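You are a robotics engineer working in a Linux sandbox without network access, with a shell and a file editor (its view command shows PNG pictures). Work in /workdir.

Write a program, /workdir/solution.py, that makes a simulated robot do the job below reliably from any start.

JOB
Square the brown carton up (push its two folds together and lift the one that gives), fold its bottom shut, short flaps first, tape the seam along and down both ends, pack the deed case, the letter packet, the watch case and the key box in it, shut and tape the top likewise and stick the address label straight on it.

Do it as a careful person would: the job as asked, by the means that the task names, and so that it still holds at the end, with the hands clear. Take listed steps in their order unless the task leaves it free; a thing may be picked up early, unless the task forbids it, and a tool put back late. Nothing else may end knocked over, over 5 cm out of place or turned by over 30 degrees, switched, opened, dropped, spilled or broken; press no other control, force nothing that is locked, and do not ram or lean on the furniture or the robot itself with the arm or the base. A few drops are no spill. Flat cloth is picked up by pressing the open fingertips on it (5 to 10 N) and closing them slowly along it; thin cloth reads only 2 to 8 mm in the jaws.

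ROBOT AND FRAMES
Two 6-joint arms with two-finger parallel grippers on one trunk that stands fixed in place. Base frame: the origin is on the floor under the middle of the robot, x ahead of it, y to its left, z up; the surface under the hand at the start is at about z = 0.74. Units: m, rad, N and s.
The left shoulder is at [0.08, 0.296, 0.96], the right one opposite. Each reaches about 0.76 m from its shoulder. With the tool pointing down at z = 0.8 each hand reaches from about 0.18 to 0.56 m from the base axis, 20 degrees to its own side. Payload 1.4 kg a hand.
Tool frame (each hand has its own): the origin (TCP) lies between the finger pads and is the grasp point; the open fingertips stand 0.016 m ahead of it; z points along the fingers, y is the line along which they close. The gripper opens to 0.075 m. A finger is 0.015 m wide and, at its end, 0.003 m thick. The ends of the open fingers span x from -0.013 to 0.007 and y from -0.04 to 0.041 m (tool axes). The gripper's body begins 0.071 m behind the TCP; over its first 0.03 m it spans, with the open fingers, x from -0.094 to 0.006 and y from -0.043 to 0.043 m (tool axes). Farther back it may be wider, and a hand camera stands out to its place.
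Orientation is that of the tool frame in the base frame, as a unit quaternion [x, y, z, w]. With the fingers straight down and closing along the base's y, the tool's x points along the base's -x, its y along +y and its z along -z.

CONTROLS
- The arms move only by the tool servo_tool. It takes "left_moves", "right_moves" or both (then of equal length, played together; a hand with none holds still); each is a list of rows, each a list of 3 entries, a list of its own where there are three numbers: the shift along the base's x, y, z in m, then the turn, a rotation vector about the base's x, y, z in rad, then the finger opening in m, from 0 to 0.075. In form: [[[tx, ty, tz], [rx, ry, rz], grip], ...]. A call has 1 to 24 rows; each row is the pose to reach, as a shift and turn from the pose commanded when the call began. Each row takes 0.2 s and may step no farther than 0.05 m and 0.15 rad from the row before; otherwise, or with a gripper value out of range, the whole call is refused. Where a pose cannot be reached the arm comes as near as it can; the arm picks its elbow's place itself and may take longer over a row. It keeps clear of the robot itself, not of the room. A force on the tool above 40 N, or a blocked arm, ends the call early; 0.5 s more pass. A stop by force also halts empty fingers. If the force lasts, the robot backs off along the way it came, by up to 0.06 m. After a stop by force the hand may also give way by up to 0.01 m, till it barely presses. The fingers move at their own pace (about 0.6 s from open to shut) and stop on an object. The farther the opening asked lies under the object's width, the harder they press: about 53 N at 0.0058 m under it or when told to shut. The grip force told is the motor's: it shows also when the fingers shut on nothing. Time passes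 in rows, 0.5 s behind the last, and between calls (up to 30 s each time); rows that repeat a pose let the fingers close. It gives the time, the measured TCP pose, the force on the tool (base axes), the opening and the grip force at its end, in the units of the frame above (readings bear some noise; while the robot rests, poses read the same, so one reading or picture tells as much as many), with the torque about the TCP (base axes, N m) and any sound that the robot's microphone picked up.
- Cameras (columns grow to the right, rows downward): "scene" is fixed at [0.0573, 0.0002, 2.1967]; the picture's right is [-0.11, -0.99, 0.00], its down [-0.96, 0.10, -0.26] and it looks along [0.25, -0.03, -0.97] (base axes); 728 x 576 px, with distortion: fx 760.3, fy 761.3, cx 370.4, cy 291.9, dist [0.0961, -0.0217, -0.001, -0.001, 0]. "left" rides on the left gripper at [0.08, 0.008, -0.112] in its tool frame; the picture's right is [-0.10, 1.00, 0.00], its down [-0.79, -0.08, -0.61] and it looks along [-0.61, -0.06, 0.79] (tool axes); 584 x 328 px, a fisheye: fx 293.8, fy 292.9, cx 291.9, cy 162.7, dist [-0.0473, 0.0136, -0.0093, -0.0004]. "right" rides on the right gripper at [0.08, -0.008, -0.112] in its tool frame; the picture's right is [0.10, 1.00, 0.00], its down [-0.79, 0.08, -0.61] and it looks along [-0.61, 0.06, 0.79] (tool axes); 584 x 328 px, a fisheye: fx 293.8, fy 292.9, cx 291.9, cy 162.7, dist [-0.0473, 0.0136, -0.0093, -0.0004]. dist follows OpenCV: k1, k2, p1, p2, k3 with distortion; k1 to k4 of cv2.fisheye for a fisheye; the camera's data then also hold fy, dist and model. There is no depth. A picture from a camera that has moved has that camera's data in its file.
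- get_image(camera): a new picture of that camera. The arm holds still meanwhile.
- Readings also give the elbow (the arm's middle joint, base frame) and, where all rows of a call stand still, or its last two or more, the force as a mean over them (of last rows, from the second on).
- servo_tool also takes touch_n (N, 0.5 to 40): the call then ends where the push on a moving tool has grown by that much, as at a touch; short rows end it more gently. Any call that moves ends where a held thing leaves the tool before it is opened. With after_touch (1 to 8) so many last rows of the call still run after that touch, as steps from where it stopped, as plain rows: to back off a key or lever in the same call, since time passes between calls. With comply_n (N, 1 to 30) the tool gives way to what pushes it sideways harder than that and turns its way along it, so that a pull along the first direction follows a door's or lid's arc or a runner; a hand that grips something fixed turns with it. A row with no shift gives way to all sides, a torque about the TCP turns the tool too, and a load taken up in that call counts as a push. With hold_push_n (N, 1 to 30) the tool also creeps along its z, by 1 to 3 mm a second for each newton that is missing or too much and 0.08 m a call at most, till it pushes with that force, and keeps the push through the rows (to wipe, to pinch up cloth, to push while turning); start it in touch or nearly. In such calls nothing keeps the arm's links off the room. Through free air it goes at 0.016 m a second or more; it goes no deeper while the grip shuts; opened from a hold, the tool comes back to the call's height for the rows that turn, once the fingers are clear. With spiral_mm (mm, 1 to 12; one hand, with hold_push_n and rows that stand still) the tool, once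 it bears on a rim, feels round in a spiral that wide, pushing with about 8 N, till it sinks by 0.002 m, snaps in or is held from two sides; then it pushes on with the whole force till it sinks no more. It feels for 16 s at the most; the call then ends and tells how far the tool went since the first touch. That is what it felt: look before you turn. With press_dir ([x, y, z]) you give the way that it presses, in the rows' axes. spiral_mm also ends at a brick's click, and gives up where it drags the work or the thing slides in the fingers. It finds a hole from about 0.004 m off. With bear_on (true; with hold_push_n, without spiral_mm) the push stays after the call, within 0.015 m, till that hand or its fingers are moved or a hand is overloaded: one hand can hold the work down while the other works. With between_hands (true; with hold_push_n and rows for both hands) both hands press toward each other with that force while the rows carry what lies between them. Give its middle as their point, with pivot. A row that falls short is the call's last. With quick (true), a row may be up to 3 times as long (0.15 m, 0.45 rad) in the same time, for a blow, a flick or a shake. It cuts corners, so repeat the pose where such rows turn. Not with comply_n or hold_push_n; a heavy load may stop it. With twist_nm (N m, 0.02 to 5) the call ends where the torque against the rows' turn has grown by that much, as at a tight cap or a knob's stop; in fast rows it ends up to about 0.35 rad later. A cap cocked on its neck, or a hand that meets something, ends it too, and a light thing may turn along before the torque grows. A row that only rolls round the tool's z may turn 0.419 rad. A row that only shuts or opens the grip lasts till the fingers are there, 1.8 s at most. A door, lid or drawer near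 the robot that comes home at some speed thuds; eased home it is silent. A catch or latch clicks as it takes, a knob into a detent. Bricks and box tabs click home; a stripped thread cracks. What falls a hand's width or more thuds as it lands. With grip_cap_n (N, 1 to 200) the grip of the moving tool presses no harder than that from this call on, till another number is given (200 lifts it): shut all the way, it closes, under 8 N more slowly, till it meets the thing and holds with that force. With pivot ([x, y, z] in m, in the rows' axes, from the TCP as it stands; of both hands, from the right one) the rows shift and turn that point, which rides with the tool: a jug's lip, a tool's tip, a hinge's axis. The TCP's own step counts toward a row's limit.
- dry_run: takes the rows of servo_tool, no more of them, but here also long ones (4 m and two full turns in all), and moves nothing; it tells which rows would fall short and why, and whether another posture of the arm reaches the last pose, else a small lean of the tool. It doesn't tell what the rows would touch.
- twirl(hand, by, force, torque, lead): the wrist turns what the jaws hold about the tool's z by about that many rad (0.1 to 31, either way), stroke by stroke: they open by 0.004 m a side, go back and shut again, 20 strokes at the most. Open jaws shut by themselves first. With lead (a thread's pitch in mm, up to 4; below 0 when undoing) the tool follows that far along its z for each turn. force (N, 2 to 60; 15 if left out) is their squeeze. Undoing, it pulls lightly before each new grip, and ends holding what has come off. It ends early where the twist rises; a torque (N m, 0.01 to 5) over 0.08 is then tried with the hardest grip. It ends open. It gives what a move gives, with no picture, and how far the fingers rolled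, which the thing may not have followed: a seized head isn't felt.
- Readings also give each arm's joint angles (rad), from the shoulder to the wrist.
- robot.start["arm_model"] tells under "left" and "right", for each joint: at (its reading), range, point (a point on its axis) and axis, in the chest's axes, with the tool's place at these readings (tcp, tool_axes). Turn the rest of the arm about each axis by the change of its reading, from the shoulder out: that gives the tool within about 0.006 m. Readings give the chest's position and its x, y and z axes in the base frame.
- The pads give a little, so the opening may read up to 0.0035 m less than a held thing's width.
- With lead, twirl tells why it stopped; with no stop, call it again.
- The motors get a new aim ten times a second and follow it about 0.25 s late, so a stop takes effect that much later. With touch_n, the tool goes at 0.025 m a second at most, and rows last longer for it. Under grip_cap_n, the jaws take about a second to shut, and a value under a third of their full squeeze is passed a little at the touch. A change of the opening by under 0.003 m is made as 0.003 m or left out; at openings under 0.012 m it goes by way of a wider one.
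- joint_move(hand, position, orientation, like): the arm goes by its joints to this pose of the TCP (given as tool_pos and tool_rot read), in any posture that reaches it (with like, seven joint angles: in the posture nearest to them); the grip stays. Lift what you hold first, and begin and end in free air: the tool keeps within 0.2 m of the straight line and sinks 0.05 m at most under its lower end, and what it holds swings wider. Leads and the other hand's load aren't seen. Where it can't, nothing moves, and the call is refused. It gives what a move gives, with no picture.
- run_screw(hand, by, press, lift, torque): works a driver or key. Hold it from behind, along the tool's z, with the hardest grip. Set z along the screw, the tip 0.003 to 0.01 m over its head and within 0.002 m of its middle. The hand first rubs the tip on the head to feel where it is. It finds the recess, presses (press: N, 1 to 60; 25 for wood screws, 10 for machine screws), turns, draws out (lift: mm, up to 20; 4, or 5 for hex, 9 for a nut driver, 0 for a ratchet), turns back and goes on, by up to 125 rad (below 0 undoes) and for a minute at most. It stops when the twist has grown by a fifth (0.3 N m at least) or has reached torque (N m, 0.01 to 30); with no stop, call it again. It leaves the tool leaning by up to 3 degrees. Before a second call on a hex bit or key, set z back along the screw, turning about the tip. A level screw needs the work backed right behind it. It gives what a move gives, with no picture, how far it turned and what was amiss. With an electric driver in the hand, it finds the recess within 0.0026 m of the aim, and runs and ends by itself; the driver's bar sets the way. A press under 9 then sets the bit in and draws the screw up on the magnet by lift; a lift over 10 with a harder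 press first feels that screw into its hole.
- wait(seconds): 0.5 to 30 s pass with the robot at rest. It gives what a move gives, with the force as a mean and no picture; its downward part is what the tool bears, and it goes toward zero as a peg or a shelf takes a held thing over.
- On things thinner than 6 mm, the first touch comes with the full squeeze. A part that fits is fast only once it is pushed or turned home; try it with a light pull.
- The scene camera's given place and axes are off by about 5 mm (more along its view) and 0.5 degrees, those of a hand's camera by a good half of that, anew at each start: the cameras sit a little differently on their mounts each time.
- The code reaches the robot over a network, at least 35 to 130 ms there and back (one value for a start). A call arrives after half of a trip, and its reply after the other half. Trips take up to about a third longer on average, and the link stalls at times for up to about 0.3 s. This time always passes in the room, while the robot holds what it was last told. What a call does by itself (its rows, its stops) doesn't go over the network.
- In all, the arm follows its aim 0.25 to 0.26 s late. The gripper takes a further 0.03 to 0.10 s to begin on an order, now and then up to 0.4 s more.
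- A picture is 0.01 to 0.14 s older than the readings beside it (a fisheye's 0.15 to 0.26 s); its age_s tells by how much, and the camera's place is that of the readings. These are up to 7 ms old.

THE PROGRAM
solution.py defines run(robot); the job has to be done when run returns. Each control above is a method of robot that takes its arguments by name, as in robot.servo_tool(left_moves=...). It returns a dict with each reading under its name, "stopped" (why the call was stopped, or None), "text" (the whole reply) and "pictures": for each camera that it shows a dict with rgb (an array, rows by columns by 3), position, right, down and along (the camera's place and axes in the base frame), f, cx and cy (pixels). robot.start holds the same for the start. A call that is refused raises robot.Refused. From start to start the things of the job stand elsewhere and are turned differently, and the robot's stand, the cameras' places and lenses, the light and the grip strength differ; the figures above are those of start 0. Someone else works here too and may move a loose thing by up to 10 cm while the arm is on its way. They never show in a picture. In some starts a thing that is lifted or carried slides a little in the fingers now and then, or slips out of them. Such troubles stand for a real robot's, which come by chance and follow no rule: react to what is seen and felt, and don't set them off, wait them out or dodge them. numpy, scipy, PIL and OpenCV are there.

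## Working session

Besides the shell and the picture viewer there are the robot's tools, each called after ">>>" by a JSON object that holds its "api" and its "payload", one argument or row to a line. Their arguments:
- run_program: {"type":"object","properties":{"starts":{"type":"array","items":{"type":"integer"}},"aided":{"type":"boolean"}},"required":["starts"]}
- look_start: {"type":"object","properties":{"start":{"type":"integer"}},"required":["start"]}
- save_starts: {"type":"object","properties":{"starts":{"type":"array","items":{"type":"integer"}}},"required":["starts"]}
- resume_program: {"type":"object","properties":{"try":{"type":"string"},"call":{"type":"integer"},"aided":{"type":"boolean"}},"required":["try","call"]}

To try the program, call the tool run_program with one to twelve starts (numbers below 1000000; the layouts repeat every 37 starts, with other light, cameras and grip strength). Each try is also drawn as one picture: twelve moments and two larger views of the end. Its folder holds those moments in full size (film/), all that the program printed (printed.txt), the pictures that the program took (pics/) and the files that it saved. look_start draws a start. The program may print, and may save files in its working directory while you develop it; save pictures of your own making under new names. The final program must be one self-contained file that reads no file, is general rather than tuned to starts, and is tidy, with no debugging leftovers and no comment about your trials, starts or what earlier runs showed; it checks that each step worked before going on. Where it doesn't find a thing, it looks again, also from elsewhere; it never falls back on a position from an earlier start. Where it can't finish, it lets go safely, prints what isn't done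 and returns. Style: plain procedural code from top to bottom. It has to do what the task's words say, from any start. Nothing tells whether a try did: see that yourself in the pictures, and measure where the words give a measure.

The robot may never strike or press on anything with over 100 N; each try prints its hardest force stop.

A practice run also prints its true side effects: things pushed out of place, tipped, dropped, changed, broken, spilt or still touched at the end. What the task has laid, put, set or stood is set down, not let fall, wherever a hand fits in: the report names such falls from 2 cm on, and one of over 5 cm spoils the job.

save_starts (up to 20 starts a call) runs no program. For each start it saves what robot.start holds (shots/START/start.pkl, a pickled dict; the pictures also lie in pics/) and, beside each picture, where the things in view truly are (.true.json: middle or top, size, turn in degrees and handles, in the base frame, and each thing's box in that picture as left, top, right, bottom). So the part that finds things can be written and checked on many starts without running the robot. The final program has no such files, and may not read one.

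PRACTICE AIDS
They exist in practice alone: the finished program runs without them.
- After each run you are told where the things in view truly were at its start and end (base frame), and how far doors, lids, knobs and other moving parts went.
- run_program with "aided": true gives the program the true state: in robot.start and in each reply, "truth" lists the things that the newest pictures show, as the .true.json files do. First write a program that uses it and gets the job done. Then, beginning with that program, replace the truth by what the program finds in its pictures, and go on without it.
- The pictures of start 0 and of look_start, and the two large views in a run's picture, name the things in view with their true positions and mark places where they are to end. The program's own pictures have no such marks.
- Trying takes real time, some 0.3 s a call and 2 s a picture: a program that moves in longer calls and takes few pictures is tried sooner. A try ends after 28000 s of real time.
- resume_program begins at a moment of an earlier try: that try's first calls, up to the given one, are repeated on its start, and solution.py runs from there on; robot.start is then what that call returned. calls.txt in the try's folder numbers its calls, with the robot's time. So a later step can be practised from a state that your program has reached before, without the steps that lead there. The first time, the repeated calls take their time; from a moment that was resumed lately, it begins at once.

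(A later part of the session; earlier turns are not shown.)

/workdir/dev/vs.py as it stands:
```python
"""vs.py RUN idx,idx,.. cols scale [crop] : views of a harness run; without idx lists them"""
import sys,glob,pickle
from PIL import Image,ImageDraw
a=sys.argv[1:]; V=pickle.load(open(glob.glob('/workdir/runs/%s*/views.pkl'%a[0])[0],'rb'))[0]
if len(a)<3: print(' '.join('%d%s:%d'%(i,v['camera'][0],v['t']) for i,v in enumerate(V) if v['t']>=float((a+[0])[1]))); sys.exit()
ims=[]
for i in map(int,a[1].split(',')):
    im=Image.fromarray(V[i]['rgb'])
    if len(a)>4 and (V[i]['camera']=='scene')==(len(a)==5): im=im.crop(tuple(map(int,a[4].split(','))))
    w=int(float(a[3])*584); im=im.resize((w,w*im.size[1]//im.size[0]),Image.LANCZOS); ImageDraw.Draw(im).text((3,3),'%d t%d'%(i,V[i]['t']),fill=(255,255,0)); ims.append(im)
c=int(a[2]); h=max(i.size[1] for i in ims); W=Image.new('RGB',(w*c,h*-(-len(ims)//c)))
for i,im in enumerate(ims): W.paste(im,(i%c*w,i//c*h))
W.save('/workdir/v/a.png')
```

```bash
cd /workdir && cat dev/src/a_core.py dev/src/b_route.py
```

```text
"""Squares up the brown carton, tapes its bottom, packs it, tapes its top and labels it."""
import itertools
import re
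from functools import partial

import cv2
import numpy as np
from scipy.spatial.transform import Rotation
from scipy.stats import siegelslopes

HANDS = ("left", "right")
SIDE = {"left": 1, "right": -1}
X, Y, Z = np.eye(3)
DOWN = np.diag([-1.0, 1.0, -1.0])
TABLE = 0.74
OPEN = 0.075
TIP = np.array([-0.003, 0.0, 0.016])

JOINT_LOW = np.array([-2.583, -1.536, 0.35, -1.536, 0.035, -2.059])
JOINT_HIGH = np.array([3.019, 2.059, 3.054, 1.536, 3.107, 2.059])
STIFFNESS = np.array([290.0, 290.0, 290.0, 12.0, 13.5, 10.0])
MOUNTING_PLATE = (np.array([0.05, 0.0, 0.861]), np.eye(3), np.array([0.121, 0.425, 0.031]))

STATE = {}
ARM = {}
THINGS = {}


class Trouble(Exception):
    """A step did not work."""


class Slip(Trouble):
    """A thing has left the fingers."""


# ---------------------------------------------------------------- geometry

def unit(v):
    v = np.asarray(v, float)
    return v / np.linalg.norm(v, axis=-1, keepdims=True)


def rot(vector):
    return cv2.Rodrigues(np.asarray(vector, float))[0]


def rotvec(matrix):
    return Rotation.from_matrix(matrix).as_rotvec()


def yawed(angle):
    return rot([0, 0, angle])


def wrap(angle, period=2 * np.pi):
    return (angle + period / 2) % period - period / 2


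def axes_from(z, x):
    """Axes with this z, and with x as near to the given one as may be."""
    z = unit(z)
    x = unit(x - z * np.dot(x, z))
    return np.column_stack([x, np.cross(z, x), z])


def apart(one, other):
    """How much two spots (x, y, turn) differ, in metres."""
    return np.linalg.norm((one - other) * [1, 1, 0.15])


def box_corners(half):
    return np.array([[i, j, k] for i in (-1, 1) for j in (-1, 1) for k in (-1, 1)]) * half


def box_gap(centres, radii, box):
    """How far some balls stay from a box (middle, axes, half sizes)."""
    out = np.abs((centres - box[0]) @ box[1]) - box[2]
    return (np.linalg.norm(np.maximum(out, 0), axis=1) + np.minimum(out.max(1), 0) - radii).min()


# ---------------------------------------------------------------- the arms' build

def chain(hand, q):
    """Tool position, tool axes, and a point on and the axis of each joint."""
    s = SIDE[hand]
    axes = np.array([[0, 0, -s], Y, Y, Y, [-s, 0, 0], Y], float)
    links = np.array([[0.06, 0.3 * s, 0.92], [0.02, 0, 0.04], [0, 0, 0.264], [-0.06, 0, 0.245], [0, 0, 0.074],
                      [0, 0, 0]])
    place, turn, points = np.zeros(3), np.eye(3), np.zeros((6, 3))
    for i in range(6):
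        place = points[i] = place + turn @ links[i]
        turn = turn @ rot(axes[i] * q[i])
        axes[i] = turn @ axes[i]
    return place + turn @ [0.044, -0.1663 * s, 0], turn @ [[1, 0, 0], [0, 0, -s], [0, s, 0]], points, axes


def joints_for(hand, pose, leeway=0.0):
    """The joint angles that give a tool pose; None where it is too far off."""
    s = SIDE[hand]
    wrist = pose[0] - pose[1] @ [0.044, 0, 0.1663] - [0.06, 0.3 * s, 0.96]
    swing = np.arctan2(wrist[1], wrist[0])
    local = yawed(-swing) @ pose[1]
    pitch = np.arctan2(local[0, 2], local[2, 2]) % (2 * np.pi)
    out = np.hypot(wrist[0], wrist[1]) - 0.02 - 0.074 * np.sin(pitch)
    up = wrist[2] - 0.074 * np.cos(pitch)
    upper, lower = 0.264, np.hypot(0.06, 0.245)
    cosine = (out ** 2 + up ** 2 - upper ** 2 - lower ** 2) / (2 * upper * lower)
    if abs(cosine) > 1 + leeway:
        return None
    bend = np.arccos(np.clip(cosine, -1, 1))
    shoulder = np.arctan2(out, up) - np.arctan2(lower * np.sin(bend), upper + lower * cosine)
    elbow = bend + np.arctan2(0.06, 0.245)
    return np.array([-s * swing, shoulder, elbow, wrap(pitch - shoulder - elbow),
                     np.arccos(np.clip(-s * local[1, 2], -1, 1)), np.arctan2(-s * local[1, 0], local[1, 1])])


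def reach_margin(hand, pose):
    """How many radians the joints stay from their ends."""
    q = joints_for(hand, pose)
    return -1.0 if q is None else min((q - JOINT_LOW).min(), (JOINT_HIGH - q).min())


def heading_of(hand, point):
    """The direction from an arm's foot to a point."""
    return np.arctan2(point[1] - 0.3 * SIDE[hand], point[0] - 0.06)


def hand_balls(opening):
    """Balls (x, y, z, radius) round fingers, gripper and camera; the first six are the fingers' ends."""
    half = opening / 2
    finger = [(-0.003, half + 0.002, 0.009, 0.007), (-0.008, half + 0.004, -0.008, 0.012),
              (-0.018, half + 0.006, -0.028, 0.018), (-0.012, half + 0.01, -0.055, 0.018),
              (-0.044, half + 0.01, -0.052, 0.02), (-0.076, half + 0.01, -0.058, 0.018),
              (-0.012, 0.025, -0.086, 0.022), (-0.044, 0.025, -0.086, 0.022), (-0.076, 0.025, -0.086, 0.022)]
    balls = [(x, s * y, z, r) for x, y, z, r in finger for s in (-1, 1)]
    balls += [(-0.044, 0, z, 0.034) for z in (-0.115, -0.14, -0.166)]
    return np.array(balls + [(0.04, 0, -0.115, 0.018), (0.085, 0, -0.122, 0.03)])


def arm_balls(hand, pose, opening):
    """Centres and radii of balls round the hand, what it holds, the wrist and the arm."""
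    balls = np.vstack([hand_balls(opening), ARM[hand]["held balls"]])
    centres, radii = pose[0] + balls[:, :3] @ pose[1].T, balls[:, 3]
    q = joints_for(hand, pose)
    if q is None:
        return centres, radii
    _, _, points, axes = chain(hand, q)
    motor = points[4] + np.outer([0.03, 0.068], axes[4] * SIDE[hand])
    links = [np.linspace(points[1], points[2], 5)[1:4], np.linspace(points[2], points[3], 6)]
    return np.vstack([centres, motor, *links]), np.r_[radii, 0.04, 0.04, [0.045] * 3, 0.05, [0.04] * 4, 0.045]


def arms_gap(one, other):
    return (np.linalg.norm(one[0][:, None] - other[0], axis=2) - one[1][:, None] - other[1]).min()


def joint_torques(hand, q, loads):
    """What outer forces (point in the tool's frame, force) do at the joints."""
    place, turn, points, axes = chain(hand, q)
    return sum(((axes * np.cross(place + turn @ at - points, force)).sum(1) for at, force in loads), np.zeros(6))


# ---------------------------------------------------------------- moving
# A pose is (position, axes) or (position, axes, push): where the tool truly is to be, and with
# what force it is to bear on the work there. The soft joints are commanded beyond it to match.

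def read_joints(hand):
    return np.array(STATE["reply"][hand + "_joint angles"])[[0, 1, 3, 4, 5, 6]]


def read_pose(hand):
    reply = STATE["reply"]
    return np.array(reply[hand + "_tool_pos"], float), Rotation.from_quat(reply[hand + "_tool_rot"]).as_matrix()


def true_pose(hand):
    place, turn, _, _ = chain(hand, read_joints(hand) + ARM[hand]["offset"])
    return place + ARM[hand]["shift"], turn


def opening_of(hand):
    return STATE["reply"][hand + "_gripper_width"]


def begin(robot):
    STATE.update({"robot": robot, "reply": robot.start, "table": {}, "gun's lie": "flat",
                  "table edges": np.array([[0.15, -0.85], [1.1, 0.85]])})
    STATE["scene eye"] = np.array(robot.get_image(camera="scene")["pictures"]["scene"]["position"])
    THINGS.clear()
    for hand in HANDS:
        ARM[hand] = {"sent": read_pose(hand), "aim": read_pose(hand), "opening": min(OPEN, opening_of(hand)),
                     "offset": np.zeros(6), "shift": np.zeros(3), "mount": np.zeros(6), "felt": 0.0}
        carry_nothing(hand)


def carry_nothing(hand):
    ARM[hand].update({"good": None, "weight": [], "point": TIP, "held balls": np.zeros((0, 4))})


def command_for(hand, pose):
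    arm = ARM[hand]
    q = joints_for(hand, (pose[0] - arm["shift"], pose[1]), 0.15)
    if q is None:
        raise Trouble("a place is out of the %s arm's reach" % hand)
    loads = arm["weight"] + [(arm["point"], -np.asarray(push, float)) for push in pose[2:]]
    q = q - arm["offset"] - joint_torques(hand, q, loads) / STIFFNESS
    return chain(hand, np.clip(q, JOINT_LOW + 0.01, JOINT_HIGH - 0.01))[:2]


def between(a, b, count):
    """Poses in even steps from a (left out) to b."""
    turn = rotvec(b[1] @ a[1].T)
    pushes = [np.asarray(pose[2], float) if len(pose) > 2 else np.zeros(3) for pose in (a, b)]
    return [(a[0] + (b[0] - a[0]) * t, rot(turn * t) @ a[1], pushes[0] + (pushes[1] - pushes[0]) * t)
            for t in np.arange(1, count + 1) / count]


def steps_between(a, b, step, turn):
    return max(1, int(np.ceil(max(np.linalg.norm(b[0] - a[0]) / step, np.linalg.norm(rotvec(b[1] @ a[1].T)) / turn))))


def send(rows, options):
    """One call of the servo with rows (position, axes, opening). Tells how many of them are done."""
    moves, count = {}, len(next(iter(rows.values())))
    for hand in rows:
        place, axes = ARM[hand]["sent"]
        moves[hand + "_moves"] = [[(row[0] - place).tolist(), rotvec(row[1] @ axes.T).tolist(), float(row[2])] for row in rows[hand]]
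    reply = STATE["reply"] = STATE["robot"].servo_tool(**moves, **options)
    STATE["tape heard"] = STATE.get("tape heard") or "heard: rip" in reply["text"]
    short = [hand for hand in rows if re.search(r"%s hand out of reach.*\b%d\b[ :]" % (hand, count), reply["text"])]
    stop = re.search(r"row (\d+) \((left|right)", reply["stopped"] or "")
    count = int(stop[1]) if stop else count
    for hand in rows:
        ARM[hand].update(sent=rows[hand][count - 1][:2], opening=rows[hand][count - 1][2], aim=true_pose(hand))
    for hand in HANDS if reply["stopped"] else short:
        ARM[hand]["sent"] = read_pose(hand)
    if stop and "left the tool" in reply["stopped"]:
        if ARM[stop[2]]["opening"] < 0.002:
            raise Slip("a thing has slipped out of the %s hand" % stop[2])
        return count - 1
    if reply["stopped"] or short:
        raise Trouble(reply["stopped"] or "the %s arm fell short" % short[0])
    return count


def play(paths, jaws=(), **options):
    """Runs lists of poses, one list a hand, side by side, while the jaws named go evenly to new openings."""
    rows, last = {hand: [] for hand in paths}, {hand: ARM[hand]["sent"] for hand in paths}
    for i in range(max(map(len, paths.values()))):
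        ahead = {hand: command_for(hand, path[min(i, len(path) - 1)]) for hand, path in paths.items()}
        count = max(steps_between(last[hand], ahead[hand], 0.048, 0.147) for hand in paths)
        for hand in paths:
            rows[hand] += between(last[hand], ahead[hand], count)
        last = ahead
    for hand, poses in rows.items():
        openings = np.linspace(ARM[hand]["opening"], dict(jaws).get(hand, ARM[hand]["opening"]), len(poses) + 1)[1:]
        rows[hand] = [(*pose[:2], opening) for pose, opening in zip(poses, openings)]
    while any(rows.values()):
        lead = max(steps_between(ARM[hand]["sent"], rest[0], 0.0481, 0.1471) for hand, rest in rows.items())
        rows = {hand: [(*pose[:2], rest[0][2]) for pose in between(ARM[hand]["sent"], rest[0][:2], lead)] + rest[1:]
                for hand, rest in rows.items()}
        total = max(map(len, rows.values()))
        done = send({hand: rest[:int(np.ceil(total / np.ceil(total / 24)))] for hand, rest in rows.items()}, options)
        rows = {hand: rest[done:] for hand, rest in rows.items()}
    for hand, path in paths.items():
        ARM[hand]["aim"] = path[-1]


def lines(ways, step, turn):
    paths, last = {hand: [] for hand in ways}, {hand: ARM[hand]["aim"] for hand in ways}
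    for i in range(max(map(len, ways.values()))):
        ahead = {hand: way[min(i, len(way) - 1)] for hand, way in ways.items()}
        count = max(steps_between(last[hand], ahead[hand], step, turn) for hand in ways)
        for hand in ways:
            paths[hand] += between(last[hand], ahead[hand], count)
        last = ahead
    return paths


def move(ways, step=0.03, turn=0.12, **options):
    """Goes in straight lines through the given poses, the hands in step."""
    play(lines(ways, step, turn), **options)


def together(poses):
    return {hand: [both[hand] for both in poses] for hand in poses[0]}


def shifted(pose, by, push=(0, 0, 0)):
    return pose[0] + by, pose[1], np.asarray(push, float)


def tip_pose(point, axes, push=(0, 0, 0)):
    """The tool pose that has the fingertips at a point."""
    return point - axes @ TIP, axes, np.asarray(push, float)


def set_opening(hands, opening, **options):
    for hand in hands:
        ARM[hand]["opening"] = opening
    play({hand: [ARM[hand]["aim"]] for hand in hands}, **options)


def pause(seconds=0.5):
    STATE["reply"] = STATE["robot"].wait(seconds=seconds)


# ---------------------------------------------------------------- finding a free way

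def other_hand(hand):
    return HANDS[1 - HANDS.index(hand)]


def gaps(hand, pose, beside=None, ignore=(), opening=None):
    """How far the arm stays from the table, the robot, the other arm (its balls) and each known thing."""
    centres, radii = balls = arm_balls(hand, pose, ARM[hand]["opening"] if opening is None else opening)
    found = [(centres[:, 2] - radii).min() - TABLE, box_gap(centres, radii, MOUNTING_PLATE) - 0.005]
    found += [box_gap(centres, radii, box) for name, thing in THINGS.items() if name not in ignore
              for box in thing["boxes"]]
    return np.array(found + ([arms_gap(balls, beside) - 0.01] if beside else []))


def room(hand, poses, opening, ignore=("carton",)):
    """How freely the arm takes some poses: the least of its gaps and of its joints' margins."""
    least = min(0.12 * reach_margin(hand, pose) for pose in poses)
    if least < 0.005:
        return least - 0.1
    for pose in poses:
        found = gaps(hand, pose, None, ignore, opening)
        least = min(least, found[1:].min(), 3 * found[0] + 0.025)
    return least


def balls_now(hand):
    return arm_balls(hand, ARM[hand]["aim"], ARM[hand]["opening"])


def swing(hand, a, b, pace):
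    """Poses along which the joints go evenly from one set of angles to another."""
    coarse = [chain(hand, q)[:2] for q in np.linspace(a, b, 7)]
    count = sum(steps_between(p, r, 0.004 * pace, 0.0135 * pace) for p, r in zip(coarse, coarse[1:]))
    return [chain(hand, q)[:2] for q in np.linspace(a, b, count // 10 + 2)[1:]]


def detour(hand, way):
    """How far the joints go through some sets of angles; more if a load goes high up or near the table's edge."""
    length, held = np.linalg.norm(np.diff(way, axis=0), axis=1).sum(), ARM[hand]["held balls"]
    for place, axes, _, _ in (chain(hand, q) for q in way if len(held)):
        load = place + axes @ held[:, :3].mean(0)
        length += 15 * max(0, 0.08 - within_table(load)) + 5 * max(0, load[2] - TABLE - 0.2)
    return length


def route(hand, goal, beside, pace):
    """A way that keeps clear of everything, through up to two halts; None if there is none."""
    start = ARM[hand]["aim"]
    first, last = joints_for(hand, start), joints_for(hand, goal)
    if last is None or arms_gap(arm_balls(hand, goal, ARM[hand]["opening"]), beside) < 0.005:
        return None
    needed = np.minimum(np.minimum(gaps(hand, start, beside), gaps(hand, goal, beside)) - 0.003, 0.022)
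    random = np.random.default_rng(0)
    ways = [[]]
    for spread in np.linspace(0.15, 0.9, 150):
        shares = np.sort(random.uniform(0, 1, random.integers(1, 3)))
        halts = [first + (last - first) * t + random.normal(0, spread, 6) * [0.6, 0.6, 0.6, 1, 1, 1] - [0, 0.2, 0.1, 0, 0, 0]
                 for t in shares]
        ways.append([np.clip(q, JOINT_LOW + 0.15, JOINT_HIGH - 0.15) for q in halts])
    for way in sorted(([first, *halts, last] for halts in ways), key=partial(detour, hand)):
        path = [pose for a, b in zip(way, way[1:]) for pose in swing(hand, a, b, pace)]
        if all((gaps(hand, pose, beside) >= needed).all() and reach_margin(hand, pose) > -0.02 for pose in path):
            return path
    return None


def travel(goals, pace=1.0):
    """Takes hands through free air to poses: at once where that is safe, else one after the other."""
    for order in (list(goals), list(goals)[::-1]):
        balls, paths = {hand: balls_now(hand) for hand in HANDS}, {}
        for hand in order:
            paths[hand] = route(hand, goals[hand], balls[other_hand(hand)], pace)
            balls[hand] = arm_balls(hand, goals[hand], ARM[hand]["opening"])
        if all(paths.values()):
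            break
    else:
        raise Trouble("there is no free way for the arm")
    at_once = len(paths) == 2 and all(
        arms_gap(*(arm_balls(hand, path[min(i, len(path) - 1)], OPEN) for hand, path in paths.items())) > 0.03
        for i in range(max(map(len, paths.values()))))
    for group in [paths] if at_once else [{hand: path} for hand, path in paths.items()]:
        play(group)


def hidden_by(hand, pose, points):
    """How many of some points an arm hides from the scene camera."""
    eye, (centres, radii) = STATE["scene eye"], arm_balls(hand, pose, OPEN)
    return (np.linalg.norm(np.cross(unit(points - eye)[:, None], centres - eye), axis=2) < radii).any(1).sum()


def park_pose(hand):
    """The pose beside the robot in which an arm hides least of the table."""
    points = np.array(list(itertools.product((0.25, 0.35, 0.45, 0.55), np.arange(-0.4, 0.41, 0.1), [TABLE])))
    return min((chain(hand, [-1.2, *bends, 1.57, 0])[:2] for bends in ((-0.25, 1.9, 1.2), (1.0, 0.9, 0.3))),
               key=lambda pose: hidden_by(hand, pose, points) // 3)


def park(hands=HANDS):
    travel({hand: park_pose(hand) for hand in hands})


def feel_table(poses):
    """Lowers hands to poses in which the fingertips should just touch the table, and on till they do.
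    Notes for each how much higher than thought the table is."""
    heights, depth = {hand: np.inf for hand in poses}, -0.006
    while heights:
        if depth > 0.02:
            raise Trouble("the table is not to be felt")
        move({hand: [shifted(poses[hand], -depth * Z)] * 2 for hand in heights}, 0.008)
        for hand, before in list(heights.items()):
            place, axes = true_pose(hand)
            heights[hand] = (place + axes @ TIP - poses[hand][0] - poses[hand][1] @ TIP)[2]
            if before - heights[hand] < 0.001:
                ARM[hand]["felt"] += heights.pop(hand)
        depth += 0.004


def withdraw(hands):
    """Takes empty hands off the work, back along their fingers."""
    pause(1.5)
    for hand in hands:
        if len(ARM[hand]["held balls"]) and opening_of(hand) > 0.012:
            continue
        carry_nothing(hand)
        pose = ARM[hand]["aim"] = true_pose(hand)
        set_opening([hand], min(OPEN, opening_of(hand) + 0.02), grip_cap_n=200)
        ends = [shifted(pose, length * unit(0.5 * Z - pose[1] @ Z)) for length in (0.1, 0.06, 0.03)]
        for end in [end for end in ends if reach_margin(hand, end) > 0 and gaps(hand, end)[1] > 0][:1]:
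            move({hand: [end]}, 0.015)


def persist(step, *arguments, free=HANDS, tries=4):
    """Runs a step, and after a trouble runs it again from its beginning."""
    for _ in range(tries - 1):
        try:
            return step(*arguments)
        except Trouble:
            withdraw(free)
    return step(*arguments)
```

```bash
cd /workdir && ls runs/148_start138 runs/148_start138/film && dev/vs.py 148_start138 80 | head -20; grep -n "" runs/148_start138/calls.txt | sed -n 1,200p | awk '{print substr($0,1,200)}' | sed -n 60,110p
```

```text
runs/148_start138:
calls.txt
film
film.png
log.txt
pics
printed.txt
solution.py
views.pkl

runs/148_start138/film:
00_0s.png
01_14s.png
02_44s.png
03_73s.png
04_91s.png
05_112s.png
06_141s.png
07_172s.png
08_209s.png
09_243s.png
10_284s.png
11_324s.png
60:60 92.2 s wait
61:61 92.2 s get_image
62:62 93.5 s servo_tool
63:63 94.8 s servo_tool
64:64 97.0 s servo_tool
65:65 97.0 s get_image
66:66 98.2 s servo_tool
67:67 100.9 s servo_tool
68:68 101.7 s servo_tool
69:69 103.9 s servo_tool
70:70 104.8 s servo_tool
71:71 106.4 s servo_tool
72:72 106.4 s get_image
73:73 111.2 s servo_tool
74:74 112.3 s servo_tool
75:75 114.9 s servo_tool
76:76 118.3 s servo_tool
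77:77 121.6 s servo_tool
78:78 121.7 s get_image
79:79 125.0 s servo_tool
80:80 125.0 s get_image
81:81 128.5 s servo_tool
82:82 129.6 s wait
83:83 129.6 s get_image
84:84 131.4 s servo_tool
85:85 132.5 s wait
86:86 132.5 s get_image
87:87 133.9 s servo_tool
88:88 135.0 s wait
89:89 135.1 s get_image
90:90 137.6 s servo_tool
91:91 138.6 s wait
92:92 138.7 s get_image
93:93 141.1 s servo_tool
94:94 142.2 s wait
95:95 142.2 s get_image
96:96 144.4 s servo_tool
97:97 145.5 s wait
98:98 145.5 s get_image
99:99 149.5 s servo_tool
100:100 150.6 s wait
101:101 150.6 s get_image
102:102 155.1 s servo_tool
103:103 156.1 s wait
104:104 156.2 s get_image
105:105 158.7 s servo_tool
106:106 159.7 s wait
107:107 159.8 s get_image
108:108 162.2 s servo_tool
109:109 163.3 s wait
110:110 163.3 s get_imagebash: dev/vs.py: Permission denied
```

```bash
cd /workdir && python3 dev/vs.py 148_start138 80 | head -12; grep -n "def dragging" -A42 dev/src/e_carton.py; ls runs/148_start138/pics | sed -n 20,45p
```

```text
17s:81 18s:83 19r:92 20r:97 21s:106 22s:121 23s:125 24l:129 25l:132 26l:135 27l:138 28l:142 29l:145 30r:150 31r:156 32r:159 33r:163 34r:165 35s:171 36s:177 37l:181 38l:184 39l:187 40l:190 41l:194 42l:198 43r:203 44r:208 45r:212 46r:215 47r:218 48s:225 49s:230 50l:235 51l:238 52l:241 53l:244 54l:248 55l:251 56r:256 57r:262 58r:265 59r:269 60r:271 61s:278 62s:283 63l:288 64l:291 65l:293 66l:297 67l:300 68l:304 69r:309 70r:314 71r:318 72r:321 73r:324 74s:324
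73:def dragging(hand, start, end, point, tilt, roll=0.0):
74-    """Poses in which the fingertips press on a point of a thing and draw it from one spot to another."""
75-    middle, way = placed(point, (start + end) / 2), placed(point, end) - placed(point, start)
76-    heading = heading_of(hand, middle) - (start[2] + end[2]) / 2
77-
78-    def at(spot, above, push=(0, 0, 0)):
79-        tip = placed(point + (above + 0.007 * np.sin(tilt)) * Z, spot)
80-        return tip_pose(tip, yawed(spot[2] + heading) @ rot([0, -tilt, 0]) @ DOWN @ yawed(roll), push)
81-
82-    pull = 2 * way / (np.linalg.norm(way) + 0.01) - 6 * Z
83-    return ([at(start, 0.05), at(start, 0.004), at(start, 0, -6 * Z)] + [at(spot, 0, pull) for spot in np.linspace(start, end, 4)]
84-            + [at(end, 0, -6 * Z), at(end, 0.004), at(end, 0.05)])
85-
86-
87-def drag(ways, opening=0.03):
88-    set_opening(ways, opening)
89-    travel({hand: way[0] for hand, way in ways.items()})
90-    move(ways, 0.012, 0.08)
91-
92-
93-def slide_flat(goal):
94-    """Draws the lying carton to a spot."""
95-    points = {"left": np.array([0, 0.06, 0.007]), "right": np.array([0, -0.17, 0.01])}
96-    for _ in range(4):
97-        park()
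98-        risen, start = find_lying_carton(look("scene")), spot_of("carton")
99-        if apart(start, goal) < (0.017 if risen < 0.3 else 0.04):
100-            return
101-        drag({hand: max((dragging(hand, start, goal, points[hand] + x * X, tilt) for tilt in (0, 0.3, 0.55) for x in (-0.04, 0.04)),
102-                        key=lambda way: min(0.02, room(hand, way, 0.03))) for hand in HANDS})
103-    raise Trouble("the flat carton did not slide")
104-
105-
106-def fingertip_way(hand, frames, half, force, stance):
107-    """A hand's poses as it comes to a wall, bears on it through some frames (middle, axes) and leaves it."""
108-    s, (lean, tilt) = SIDE[hand], stance
109-    tool = rot([0, -tilt, 0]) @ rot([-s * lean, 0, 0]) @ DOWN @ yawed(-s * 0.1)
110-
111-    def at(frame, push, gap=0.0, above=0.0):
112-        out = s * frame[1][:, 1]
113-        return tip_pose(frame[0] + out * (half + 0.003 + gap) + above * Z, frame[1] @ tool, -push * out)
114-
115-    first, last = frames[0], frames[-1]
021_left.png
025_left.json
025_left.png
029_left.json
029_left.png
032_left.json
032_left.png
037_right.json
037_right.png
041_right.json
041_right.png
044_right.json
044_right.png
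048_right.json
048_right.png
052_right.json
052_right.png
055_right.json
055_right.png
059_right.json
059_right.png
061_scene.json
061_scene.png
063_scene.json
063_scene.png
065_scene.json
```

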